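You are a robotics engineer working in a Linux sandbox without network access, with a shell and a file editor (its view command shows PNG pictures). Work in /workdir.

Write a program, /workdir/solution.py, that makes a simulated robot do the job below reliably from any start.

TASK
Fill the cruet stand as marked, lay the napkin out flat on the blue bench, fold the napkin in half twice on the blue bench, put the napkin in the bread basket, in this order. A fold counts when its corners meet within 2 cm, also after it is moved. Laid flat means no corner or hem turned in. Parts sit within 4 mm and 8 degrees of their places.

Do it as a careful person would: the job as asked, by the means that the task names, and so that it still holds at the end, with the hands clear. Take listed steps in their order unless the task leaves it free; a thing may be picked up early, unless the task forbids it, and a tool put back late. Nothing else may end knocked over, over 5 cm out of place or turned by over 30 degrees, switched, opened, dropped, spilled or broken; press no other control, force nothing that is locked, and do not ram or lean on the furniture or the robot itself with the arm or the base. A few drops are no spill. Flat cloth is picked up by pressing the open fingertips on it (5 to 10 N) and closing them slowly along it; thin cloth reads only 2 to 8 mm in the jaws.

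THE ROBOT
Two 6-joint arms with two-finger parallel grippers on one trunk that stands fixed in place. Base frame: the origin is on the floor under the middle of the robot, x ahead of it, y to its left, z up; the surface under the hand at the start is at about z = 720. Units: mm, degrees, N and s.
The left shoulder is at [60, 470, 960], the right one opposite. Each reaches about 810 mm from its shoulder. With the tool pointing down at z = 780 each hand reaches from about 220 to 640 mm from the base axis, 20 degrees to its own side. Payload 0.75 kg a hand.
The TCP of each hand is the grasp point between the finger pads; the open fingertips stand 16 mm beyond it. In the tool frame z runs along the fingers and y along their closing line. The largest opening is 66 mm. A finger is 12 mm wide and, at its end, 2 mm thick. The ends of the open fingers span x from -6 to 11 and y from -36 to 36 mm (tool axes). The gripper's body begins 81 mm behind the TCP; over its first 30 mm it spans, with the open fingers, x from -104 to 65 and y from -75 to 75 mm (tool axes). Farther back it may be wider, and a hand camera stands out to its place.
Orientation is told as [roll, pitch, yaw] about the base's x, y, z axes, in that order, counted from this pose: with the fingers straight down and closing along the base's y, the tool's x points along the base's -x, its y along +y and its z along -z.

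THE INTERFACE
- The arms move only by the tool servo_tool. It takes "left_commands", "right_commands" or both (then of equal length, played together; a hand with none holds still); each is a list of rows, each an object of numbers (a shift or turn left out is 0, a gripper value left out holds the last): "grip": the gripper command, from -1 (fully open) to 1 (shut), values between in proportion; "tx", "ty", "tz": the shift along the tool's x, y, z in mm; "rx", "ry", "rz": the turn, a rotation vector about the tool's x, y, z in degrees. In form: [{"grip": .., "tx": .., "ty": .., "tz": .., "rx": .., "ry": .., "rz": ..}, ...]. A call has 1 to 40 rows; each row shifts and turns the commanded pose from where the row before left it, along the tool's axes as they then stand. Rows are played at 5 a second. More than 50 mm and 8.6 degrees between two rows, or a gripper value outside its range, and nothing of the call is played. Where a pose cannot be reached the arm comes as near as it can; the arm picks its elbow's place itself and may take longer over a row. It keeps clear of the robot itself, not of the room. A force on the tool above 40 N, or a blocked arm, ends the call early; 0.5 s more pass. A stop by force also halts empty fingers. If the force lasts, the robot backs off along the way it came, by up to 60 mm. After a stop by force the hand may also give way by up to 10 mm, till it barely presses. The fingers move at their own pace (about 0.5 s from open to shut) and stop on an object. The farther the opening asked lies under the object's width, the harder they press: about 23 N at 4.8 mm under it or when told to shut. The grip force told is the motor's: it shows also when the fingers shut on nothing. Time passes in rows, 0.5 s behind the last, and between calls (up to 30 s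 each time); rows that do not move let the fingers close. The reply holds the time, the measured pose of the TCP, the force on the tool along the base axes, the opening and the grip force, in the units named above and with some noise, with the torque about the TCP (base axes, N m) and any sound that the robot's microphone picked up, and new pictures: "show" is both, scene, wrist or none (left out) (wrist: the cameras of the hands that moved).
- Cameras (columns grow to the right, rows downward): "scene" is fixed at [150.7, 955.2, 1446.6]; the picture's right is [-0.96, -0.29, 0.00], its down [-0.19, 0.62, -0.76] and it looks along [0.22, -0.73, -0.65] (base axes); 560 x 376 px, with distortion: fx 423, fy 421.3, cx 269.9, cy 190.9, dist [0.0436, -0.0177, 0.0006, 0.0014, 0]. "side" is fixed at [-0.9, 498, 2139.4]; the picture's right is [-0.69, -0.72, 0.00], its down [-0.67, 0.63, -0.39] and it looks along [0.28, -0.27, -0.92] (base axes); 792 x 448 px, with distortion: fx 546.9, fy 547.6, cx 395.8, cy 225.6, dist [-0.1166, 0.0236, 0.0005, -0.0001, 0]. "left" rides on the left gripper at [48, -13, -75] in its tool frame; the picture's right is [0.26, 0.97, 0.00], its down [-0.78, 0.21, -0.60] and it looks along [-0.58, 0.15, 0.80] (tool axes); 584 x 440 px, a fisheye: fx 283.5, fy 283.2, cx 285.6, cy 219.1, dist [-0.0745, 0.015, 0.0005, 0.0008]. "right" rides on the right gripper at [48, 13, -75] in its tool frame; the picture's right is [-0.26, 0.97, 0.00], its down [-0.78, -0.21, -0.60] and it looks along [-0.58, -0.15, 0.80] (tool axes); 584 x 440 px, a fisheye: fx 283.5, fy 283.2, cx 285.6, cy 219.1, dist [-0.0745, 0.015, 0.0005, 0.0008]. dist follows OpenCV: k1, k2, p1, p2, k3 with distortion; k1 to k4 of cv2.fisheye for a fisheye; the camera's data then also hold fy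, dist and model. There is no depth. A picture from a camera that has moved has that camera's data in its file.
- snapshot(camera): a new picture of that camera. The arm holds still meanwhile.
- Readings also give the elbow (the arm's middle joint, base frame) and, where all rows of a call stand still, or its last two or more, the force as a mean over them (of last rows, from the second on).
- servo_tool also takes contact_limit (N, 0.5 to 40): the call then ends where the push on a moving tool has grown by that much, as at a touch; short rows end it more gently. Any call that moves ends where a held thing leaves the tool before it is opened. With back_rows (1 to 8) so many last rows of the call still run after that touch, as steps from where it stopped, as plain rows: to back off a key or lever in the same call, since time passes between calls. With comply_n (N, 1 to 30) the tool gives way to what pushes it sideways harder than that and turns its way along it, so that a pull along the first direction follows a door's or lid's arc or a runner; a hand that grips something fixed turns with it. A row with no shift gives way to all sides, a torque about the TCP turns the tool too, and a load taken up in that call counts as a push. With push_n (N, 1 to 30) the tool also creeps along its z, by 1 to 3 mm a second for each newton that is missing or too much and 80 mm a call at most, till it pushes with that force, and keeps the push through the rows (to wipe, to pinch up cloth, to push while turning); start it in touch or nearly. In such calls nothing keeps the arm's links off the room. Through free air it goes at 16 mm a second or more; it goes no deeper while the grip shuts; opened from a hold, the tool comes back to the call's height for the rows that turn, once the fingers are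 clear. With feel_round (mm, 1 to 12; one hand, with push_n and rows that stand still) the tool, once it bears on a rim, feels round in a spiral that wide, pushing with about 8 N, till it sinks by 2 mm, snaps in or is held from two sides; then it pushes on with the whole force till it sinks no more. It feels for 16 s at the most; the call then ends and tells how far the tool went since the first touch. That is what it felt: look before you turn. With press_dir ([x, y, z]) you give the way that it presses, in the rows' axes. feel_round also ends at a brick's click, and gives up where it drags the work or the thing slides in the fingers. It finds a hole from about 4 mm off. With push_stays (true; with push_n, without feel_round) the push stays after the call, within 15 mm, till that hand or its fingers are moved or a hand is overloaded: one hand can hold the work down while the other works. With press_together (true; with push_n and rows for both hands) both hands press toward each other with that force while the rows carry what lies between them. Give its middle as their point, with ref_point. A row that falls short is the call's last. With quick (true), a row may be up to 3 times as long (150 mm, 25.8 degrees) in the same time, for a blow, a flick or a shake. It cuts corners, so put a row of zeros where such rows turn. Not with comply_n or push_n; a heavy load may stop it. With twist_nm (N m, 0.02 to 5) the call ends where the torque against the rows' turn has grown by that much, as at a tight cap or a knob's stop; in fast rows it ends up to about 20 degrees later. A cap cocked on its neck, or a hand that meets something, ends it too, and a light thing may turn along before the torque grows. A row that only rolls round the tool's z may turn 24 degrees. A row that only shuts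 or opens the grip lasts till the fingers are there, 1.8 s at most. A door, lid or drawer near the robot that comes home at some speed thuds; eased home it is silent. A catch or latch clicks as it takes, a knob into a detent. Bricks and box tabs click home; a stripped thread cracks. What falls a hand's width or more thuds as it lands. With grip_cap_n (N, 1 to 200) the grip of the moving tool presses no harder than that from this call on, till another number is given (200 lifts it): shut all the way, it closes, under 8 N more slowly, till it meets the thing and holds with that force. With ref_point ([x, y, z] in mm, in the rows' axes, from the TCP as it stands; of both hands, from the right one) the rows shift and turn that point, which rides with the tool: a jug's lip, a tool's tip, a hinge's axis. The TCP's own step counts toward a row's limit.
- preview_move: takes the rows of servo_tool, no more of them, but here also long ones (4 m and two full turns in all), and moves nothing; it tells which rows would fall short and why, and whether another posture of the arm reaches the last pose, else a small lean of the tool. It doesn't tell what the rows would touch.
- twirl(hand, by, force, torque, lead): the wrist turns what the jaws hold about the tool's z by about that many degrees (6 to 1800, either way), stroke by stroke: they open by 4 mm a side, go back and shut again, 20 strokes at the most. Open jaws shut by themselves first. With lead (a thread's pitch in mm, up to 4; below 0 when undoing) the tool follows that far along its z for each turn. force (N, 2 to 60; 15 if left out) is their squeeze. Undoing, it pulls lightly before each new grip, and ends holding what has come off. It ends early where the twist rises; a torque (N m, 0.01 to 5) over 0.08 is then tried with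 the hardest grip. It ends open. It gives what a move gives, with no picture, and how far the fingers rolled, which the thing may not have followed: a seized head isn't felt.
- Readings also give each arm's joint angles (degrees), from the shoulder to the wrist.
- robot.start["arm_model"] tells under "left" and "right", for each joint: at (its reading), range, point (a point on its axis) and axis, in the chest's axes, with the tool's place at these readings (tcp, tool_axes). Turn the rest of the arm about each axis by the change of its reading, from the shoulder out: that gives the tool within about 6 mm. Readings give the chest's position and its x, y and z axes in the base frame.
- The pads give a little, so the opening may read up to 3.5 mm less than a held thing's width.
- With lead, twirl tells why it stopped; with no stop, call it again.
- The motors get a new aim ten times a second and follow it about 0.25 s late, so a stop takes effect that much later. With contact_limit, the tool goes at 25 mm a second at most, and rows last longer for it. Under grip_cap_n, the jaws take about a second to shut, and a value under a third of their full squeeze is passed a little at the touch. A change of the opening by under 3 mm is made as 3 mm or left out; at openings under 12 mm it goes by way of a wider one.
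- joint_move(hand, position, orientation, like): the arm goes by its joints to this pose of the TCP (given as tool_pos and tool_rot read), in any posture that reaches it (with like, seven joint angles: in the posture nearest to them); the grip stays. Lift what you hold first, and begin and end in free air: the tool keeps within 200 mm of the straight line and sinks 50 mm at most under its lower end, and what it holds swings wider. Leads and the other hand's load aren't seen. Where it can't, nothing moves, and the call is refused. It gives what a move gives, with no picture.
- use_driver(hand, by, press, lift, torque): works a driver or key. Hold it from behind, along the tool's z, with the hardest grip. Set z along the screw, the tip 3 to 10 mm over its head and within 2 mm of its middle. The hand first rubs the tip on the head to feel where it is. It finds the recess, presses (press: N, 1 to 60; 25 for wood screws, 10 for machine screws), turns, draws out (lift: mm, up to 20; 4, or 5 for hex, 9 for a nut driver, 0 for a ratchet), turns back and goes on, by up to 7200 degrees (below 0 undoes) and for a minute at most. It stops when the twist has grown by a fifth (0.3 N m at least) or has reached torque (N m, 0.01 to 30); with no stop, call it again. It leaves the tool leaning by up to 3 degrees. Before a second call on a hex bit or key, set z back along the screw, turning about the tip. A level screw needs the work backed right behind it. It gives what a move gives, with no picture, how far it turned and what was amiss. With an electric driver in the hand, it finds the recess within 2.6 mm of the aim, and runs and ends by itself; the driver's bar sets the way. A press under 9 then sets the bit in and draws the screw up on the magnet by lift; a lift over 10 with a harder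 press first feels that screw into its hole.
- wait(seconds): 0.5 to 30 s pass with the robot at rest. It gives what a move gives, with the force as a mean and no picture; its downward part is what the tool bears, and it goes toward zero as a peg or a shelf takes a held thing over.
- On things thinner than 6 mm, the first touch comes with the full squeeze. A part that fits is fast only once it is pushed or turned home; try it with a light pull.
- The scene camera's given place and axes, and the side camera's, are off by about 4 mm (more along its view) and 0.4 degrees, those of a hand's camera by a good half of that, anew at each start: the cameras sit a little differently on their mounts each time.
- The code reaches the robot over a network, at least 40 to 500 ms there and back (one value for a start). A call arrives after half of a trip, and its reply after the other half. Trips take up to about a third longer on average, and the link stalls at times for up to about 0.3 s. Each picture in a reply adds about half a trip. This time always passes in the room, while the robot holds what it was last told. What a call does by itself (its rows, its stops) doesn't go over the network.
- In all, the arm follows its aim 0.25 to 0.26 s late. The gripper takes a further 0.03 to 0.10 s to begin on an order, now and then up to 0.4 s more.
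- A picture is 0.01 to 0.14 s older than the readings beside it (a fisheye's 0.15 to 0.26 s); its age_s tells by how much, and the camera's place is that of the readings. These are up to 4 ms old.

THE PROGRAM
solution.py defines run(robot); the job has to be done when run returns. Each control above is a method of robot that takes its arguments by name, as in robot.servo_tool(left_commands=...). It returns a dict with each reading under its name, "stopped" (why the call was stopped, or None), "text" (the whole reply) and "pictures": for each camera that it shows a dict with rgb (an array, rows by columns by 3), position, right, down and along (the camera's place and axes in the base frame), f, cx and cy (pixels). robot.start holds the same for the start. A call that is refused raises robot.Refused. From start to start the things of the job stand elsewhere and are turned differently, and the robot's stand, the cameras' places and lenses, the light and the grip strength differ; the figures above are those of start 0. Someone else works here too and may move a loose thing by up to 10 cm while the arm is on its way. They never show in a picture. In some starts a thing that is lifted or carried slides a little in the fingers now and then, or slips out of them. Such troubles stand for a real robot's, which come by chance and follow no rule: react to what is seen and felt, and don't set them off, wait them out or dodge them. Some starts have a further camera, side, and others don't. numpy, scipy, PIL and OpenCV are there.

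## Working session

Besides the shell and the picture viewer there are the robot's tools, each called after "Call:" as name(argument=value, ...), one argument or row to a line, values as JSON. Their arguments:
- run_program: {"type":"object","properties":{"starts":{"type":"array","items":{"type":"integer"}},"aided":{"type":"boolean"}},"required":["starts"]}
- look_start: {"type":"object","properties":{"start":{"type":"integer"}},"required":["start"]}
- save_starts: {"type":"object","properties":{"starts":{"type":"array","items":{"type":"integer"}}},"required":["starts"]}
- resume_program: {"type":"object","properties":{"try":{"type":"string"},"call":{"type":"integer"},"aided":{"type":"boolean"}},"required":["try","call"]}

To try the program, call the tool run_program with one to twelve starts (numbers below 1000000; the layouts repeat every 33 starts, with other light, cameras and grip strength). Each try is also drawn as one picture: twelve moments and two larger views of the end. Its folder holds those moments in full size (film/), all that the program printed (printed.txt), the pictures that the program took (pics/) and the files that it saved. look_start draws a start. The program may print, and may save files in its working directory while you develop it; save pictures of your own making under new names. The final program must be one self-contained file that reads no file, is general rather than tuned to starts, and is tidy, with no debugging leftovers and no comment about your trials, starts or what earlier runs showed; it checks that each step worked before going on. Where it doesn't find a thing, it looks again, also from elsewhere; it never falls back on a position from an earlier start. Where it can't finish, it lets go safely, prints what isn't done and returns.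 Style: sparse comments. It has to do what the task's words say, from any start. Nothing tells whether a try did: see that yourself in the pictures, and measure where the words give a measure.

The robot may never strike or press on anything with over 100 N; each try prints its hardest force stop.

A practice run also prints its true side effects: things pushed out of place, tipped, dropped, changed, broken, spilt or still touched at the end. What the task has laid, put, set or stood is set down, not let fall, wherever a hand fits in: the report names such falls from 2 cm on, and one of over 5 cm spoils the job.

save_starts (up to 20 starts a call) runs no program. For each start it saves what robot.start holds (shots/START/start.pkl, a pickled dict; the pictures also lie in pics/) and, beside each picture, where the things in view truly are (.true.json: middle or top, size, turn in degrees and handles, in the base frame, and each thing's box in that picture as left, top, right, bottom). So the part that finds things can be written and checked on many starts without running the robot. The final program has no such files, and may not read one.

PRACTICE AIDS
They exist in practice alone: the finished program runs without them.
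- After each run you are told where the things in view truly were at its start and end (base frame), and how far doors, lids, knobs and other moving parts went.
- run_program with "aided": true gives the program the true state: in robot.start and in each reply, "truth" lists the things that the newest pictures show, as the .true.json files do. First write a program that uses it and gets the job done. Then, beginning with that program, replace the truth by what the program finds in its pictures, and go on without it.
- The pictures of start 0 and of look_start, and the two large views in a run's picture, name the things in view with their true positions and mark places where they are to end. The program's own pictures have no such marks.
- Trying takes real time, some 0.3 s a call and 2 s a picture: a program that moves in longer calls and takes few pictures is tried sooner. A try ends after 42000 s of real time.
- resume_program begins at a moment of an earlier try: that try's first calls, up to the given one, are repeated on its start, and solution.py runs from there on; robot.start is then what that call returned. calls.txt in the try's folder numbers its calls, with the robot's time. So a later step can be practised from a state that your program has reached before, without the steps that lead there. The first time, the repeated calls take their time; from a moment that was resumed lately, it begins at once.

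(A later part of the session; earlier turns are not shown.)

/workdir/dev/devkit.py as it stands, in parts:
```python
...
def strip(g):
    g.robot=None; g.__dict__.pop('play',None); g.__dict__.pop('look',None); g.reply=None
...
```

```bash
cd /workdir
python3 - <<'P'
import re
for s in (0,13,5,9,20,7):
    print('==',s); line=''
    for l in open('/workdir/runs/055_start%d/out.txt'%s):
        w=l.split(); n=[float(x) for x in re.findall(r'-?\d+\.?\d*',l)]
        if w[0]=='plan': print(line); line='%s r%.0f p%d'%(w[1][:3],n[0],n[5])
        elif w[0]=='check' and 'None' in l: line+=' lost:'+w[1][:3]
        elif w[0]=='width' and n[0]<20: line+=' MISS'
        elif w[0]=='held': line+=' h%.1f,%.1f'%(n[0],n[1])
        elif w[0]=='TRUE' and w[1]=='grasp': g=n; line+=' T(%.0f,%.0f,%.0f)'%tuple(n[:3])
        elif w[0]=='TRUE' and (n[3]>0 or max(abs(a-b) for a,b in zip(n[:3],g))>2.5): line+=' %s(%.0f,%.0f,%.0f,t%d)'%(w[1][0],*n[:4])
        elif w[0]=='aim': line+=' a%d'%n[0]+('' if n[1]>.8 else '/%.2f'%n[1])
        elif w[0]=='place': line+=' pl%.0f'%n[0]
        elif w[0] in('in','down'): line+=' %s%.0f'%(w[0],n[2])
        elif w[0] in('OFF','dropped','ring'): line+=' '+l.strip()[:70]
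    print(line)
P
```

```text
== 0
 OFF right 40.0 [321.8 134.3 976.5   0.  -39.8  86.3] [ 4.3 -7.5 -0.8 - OFF right 46.8 [361.2 112.9 956.   31.6 -38.   62.1] [ 1.1  1.3 -9.3 -
oil r8 p-20 h0.9,0.7 T(-4,-4,-1) pl18 a(-2,1,1,t0) a125 a(-2,1,1,t0) a114 in10 a(-2,1,0,t1) a113 a(-2,1,1,t1) a113 in8 a(-2,1,-2,t4) a112 a(-2,1,-1,t4) a99 in1 down1 d(-2,1,-1,t4)
vin r8 p-20 h1.0,1.3 T(-2,-5,-1) pl11 a(2,-1,-1,t1) a146 a(2,0,-1,t0) a135 a(1,-0,-1,t0) a133 in0 down1 d(2,-0,-1,t1)
too r9 p-20 h1.0,0.5 T(3,-3,14) pl13 a(6,0,17,t0) a141 a(5,1,18,t0) a132 a(5,1,17,t0) a132 in-1 down2 d(6,2,17,t0)
sal r9 p-20 h1.0,-0.3 T(6,-5,21) pl8 a(7,1,21,t0) a80 a(7,2,20,t0) a72 in0 down0 d(8,2,21,t1)
pep r9 p-20 h0.9,-0.1 T(7,-3,21) pl9 a(10,1,22,t0) a68 a(8,1,22,t0) a63 a(9,1,21,t0) a59 in-0 down0 d(9,0,21,t0)
== 13
 ring 3.2 [42.  0.  0.]
oil r8 p-20 h0.8,0.1 T(-1,-0,-0) pl16 a(-1,0,-0,t1) a125 a(-1,0,-1,t1) a111 a(-1,0,-1,t1) a100 in0 down1 d(-1,-0,-0,t1)
vin r8 p-20 h1.0,1.3 T(1,-0,-1) pl11 a(2,0,2,t0) a134 a(2,-1,2,t1) a123 in7 a(2,0,2,t1) a126 a(2,-0,2,t1) a128 in7 a(3,0,2,t1) a126 a(3,0,1,t1) a120 in-0 down2 d(3,-0,2,t1)
too r9 p10 h0.9,0.1 T(-4,0,14) pl9 a(-4,1,16,t1) a67/0.75 a(-4,1,15,t1) a67 in-0 down1 d(-5,-0,15,t1)
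sal r6 p-20 h0.8,0.2 T(6,-0,22) pl5 a(5,-0,21,t2) a78 a(6,-0,22,t2) a60 in-0 down0 d(6,0,22,t2)
pep r7 p-5 h0.9,-0.3 T(0,-0,22) pl8 a(1,-0,25,t1) a62 a(1,0,26,t0) a61 in-1 down0 d(1,-0,25,t0)
== 5

oil r8 p-20 h0.8,-0.5 T(1,2,-3) pl22 a(9,-1,10,t0) a96 a(8,-0,10,t1) a96 a(9,-1,10,t1) a97 in2 down12 a(8,-0,8,t1) a99 a(9,0,8,t1) a49/0.34 in1 down12 a(9,-0,9,t1) a51/0.39 a(8,-0,9,t1) a51/0.35 in1 down11
oil r8 p-20 h0.7,-0.4 T(-0,-1,-4) pl25 a98 a93 a94 in-1 down-1
vin r8 p-20 h0.9,-0.9 T(3,1,-1) pl11 a136 a(0,1,-0,t1) a118 a130 in3 down-0
too r8 p-40 h0.8,0.7 T(8,3,11) pl7 a(7,-1,10,t0) a127 a(8,-0,11,t0) a139 in1 down1 d(8,-1,11,t0)
sal r9 p-20 h1.0,0.5 T(9,-0,20) pl11 a102 a(9,-1,20,t1) a92 a(9,-1,20,t1) a92 in-1 down1
pep r9 p-20 h1.0,-2.3 T(8,2,21) pl9 a65 a(6,-1,20,t0) a59 in-0 down-1
== 9
 ring 3.1 [42.  0.  0.]
oil r8 p-20 lost:oil
oil r8 p-20 h0.6,-2.6 T(7,-0,-4) pl9 a113 a(8,-0,-4,t1) a111 in7 a(7,1,-5,t2) a108 a(8,0,-5,t2) a115 in6 a(7,-0,-5,t7) a108/0.77 a(7,-0,-4,t7) a109/0.80 in7
oil r8 p-20 h0.8,6.4 T(6,-2,-3) pl11 a121 a109 in2 down2 d(7,-0,-3,t1)
vin r8 p-20 h0.9,0.1 T(-1,-3,-2) pl9 a(-0,0,-2,t0) a138 a138 a135 in-1 down0
too r6 p-10 h0.8,0.3 T(2,-2,15) pl6 a110 a(2,1,15,t0) a106 in1 down0
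sal r9 p-20 h0.8,-0.0 T(9,-1,20) pl9 a90 a75 in-0 down-1 d(9,0,20,t1)
pep r6 p-20 h0.8,-0.4 T(8,-3,21) pl5 a(8,0,21,t0) a67 a(7,0,21,t0) a67 in-0 down-0 d(8,0,21,t0)
== 20
 OFF right 50.1 [345.1 107.1 956.3  31.7 -38.1  68.7] [  0.1   0.9 -12.
oil r8 p-20 h0.8,0.0 T(0,0,-1) pl11 a109 a(1,0,-2,t1) a96 in-0 down0 d(1,0,-2,t1)
vin r8 p-20 lost:vin
vin r8 p-20 lost:vin
vin r8 p-20 lost:vin
vin r8 p-20 h0.7,8.0 T(8,-2,-6) pl11 a(8,0,-6,t0) a103 a(8,0,-6,t1) a96 in-0 down-1 d(8,0,-6,t1)
too r9 p-20 h0.8,-0.5 T(3,-2,14) pl12 a(3,-0,12,t1) a93 a(3,0,12,t0) a87 in1 down-0 d(3,0,12,t1)
sal r1 p-20
pep r8 p-20 lost:pep
sal r1 p-20
pep r8 p-20 lost:pep
sal r1 p-20
pep r8 p-20 h0.9,-0.6 T(6,-2,20) pl9 a(6,1,18,t1) a65 a(6,1,19,t1) a62 a(6,1,19,t1) a61 in0 down0 d(6,1,19,t1)
sal r1 p-20 MISS OFF left 478.8 [ 471.9  447.  1014.3    0.   -16.5  -15. ] [-1.2  7.9 
sal r8 p-20 h0.8,-0.5 T(8,-3,21) pl8 a(9,0,20,t0) a40/0.75 a(8,0,20,t1) a42 in1 down1 d(8,0,20,t0)
== 7
 ring 2.5 [13.2  0.   0. ]
oil r8 p-20 h0.8,0.3 T(-3,-2,-2) pl25 a(-2,1,-2,t1) a108 a(-3,1,-2,t0) a103 in0 down-0
vin r8 p-20 lost:vin
vin r8 p-20 lost:vin
vin r8 p-20 lost:vin
vin r8 p-20 lost:vin
vin r8 p-20 lost:vin
vin r8 p-20 lost:vin
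vin r8 p-20 lost:vin
vin r8 p-20 lost:vin
vin r8 p-20 lost:vin
vin r8 p-20 h0.8,-0.1 T(-2,-2,-2) pl9 a142 a139 in-0 down0
too r0 p-20 h1.0,0.1 T(4,-2,13)
too r7 p-10 h0.8,0.7 T(1,-1,13) pl6 a128 a117 in-0 down0
sal r3 p-40 h0.7,-0.7 T(11,-3,16)
sal r6 p-20 h0.8,-0.1 T(5,-2,20) pl4 a(6,1,20,t0) a63 a(6,1,19,t0) a59 a(6,1,20,t0) a54 in-1 down-1
pep r9 p-20 h0.9,-0.1 T(7,-1,21) pl11 a76 a66/0.74 in-0 down0
```

```bash
cd /workdir; wc -l dev/parts/*.py; cat solution.py
```

```text
  380 dev/parts/10_base.py
  253 dev/parts/20_stand.py
  154 dev/parts/30_room.py
  159 dev/parts/40_things.py
  157 dev/parts/50_survey.py
  295 dev/parts/55_fill.py
  100 dev/parts/60_napkin.py
  290 dev/parts/70_cloth.py
 1788 total
import sys; sys.path.insert(0,'/workdir/dev')
from devkit import *
def run(robot):
    g=Rig(robot); watch(g); S=Survey(g); L,R=g.arms; F=Filler(g,S); P=F.debug=HeldLog(g,S,F); err=''
    with quiet():
        try:
            V=S.begin(); P.ref=(S.room.stand.copy(),tru(g)); F.fill(V)
        except Unfinished as e: err=str(e)
    T0=tru(g); keep(g,S,T0=T0,room=S.room); save('log.pkl',P.log); print(err,seated(g))
```

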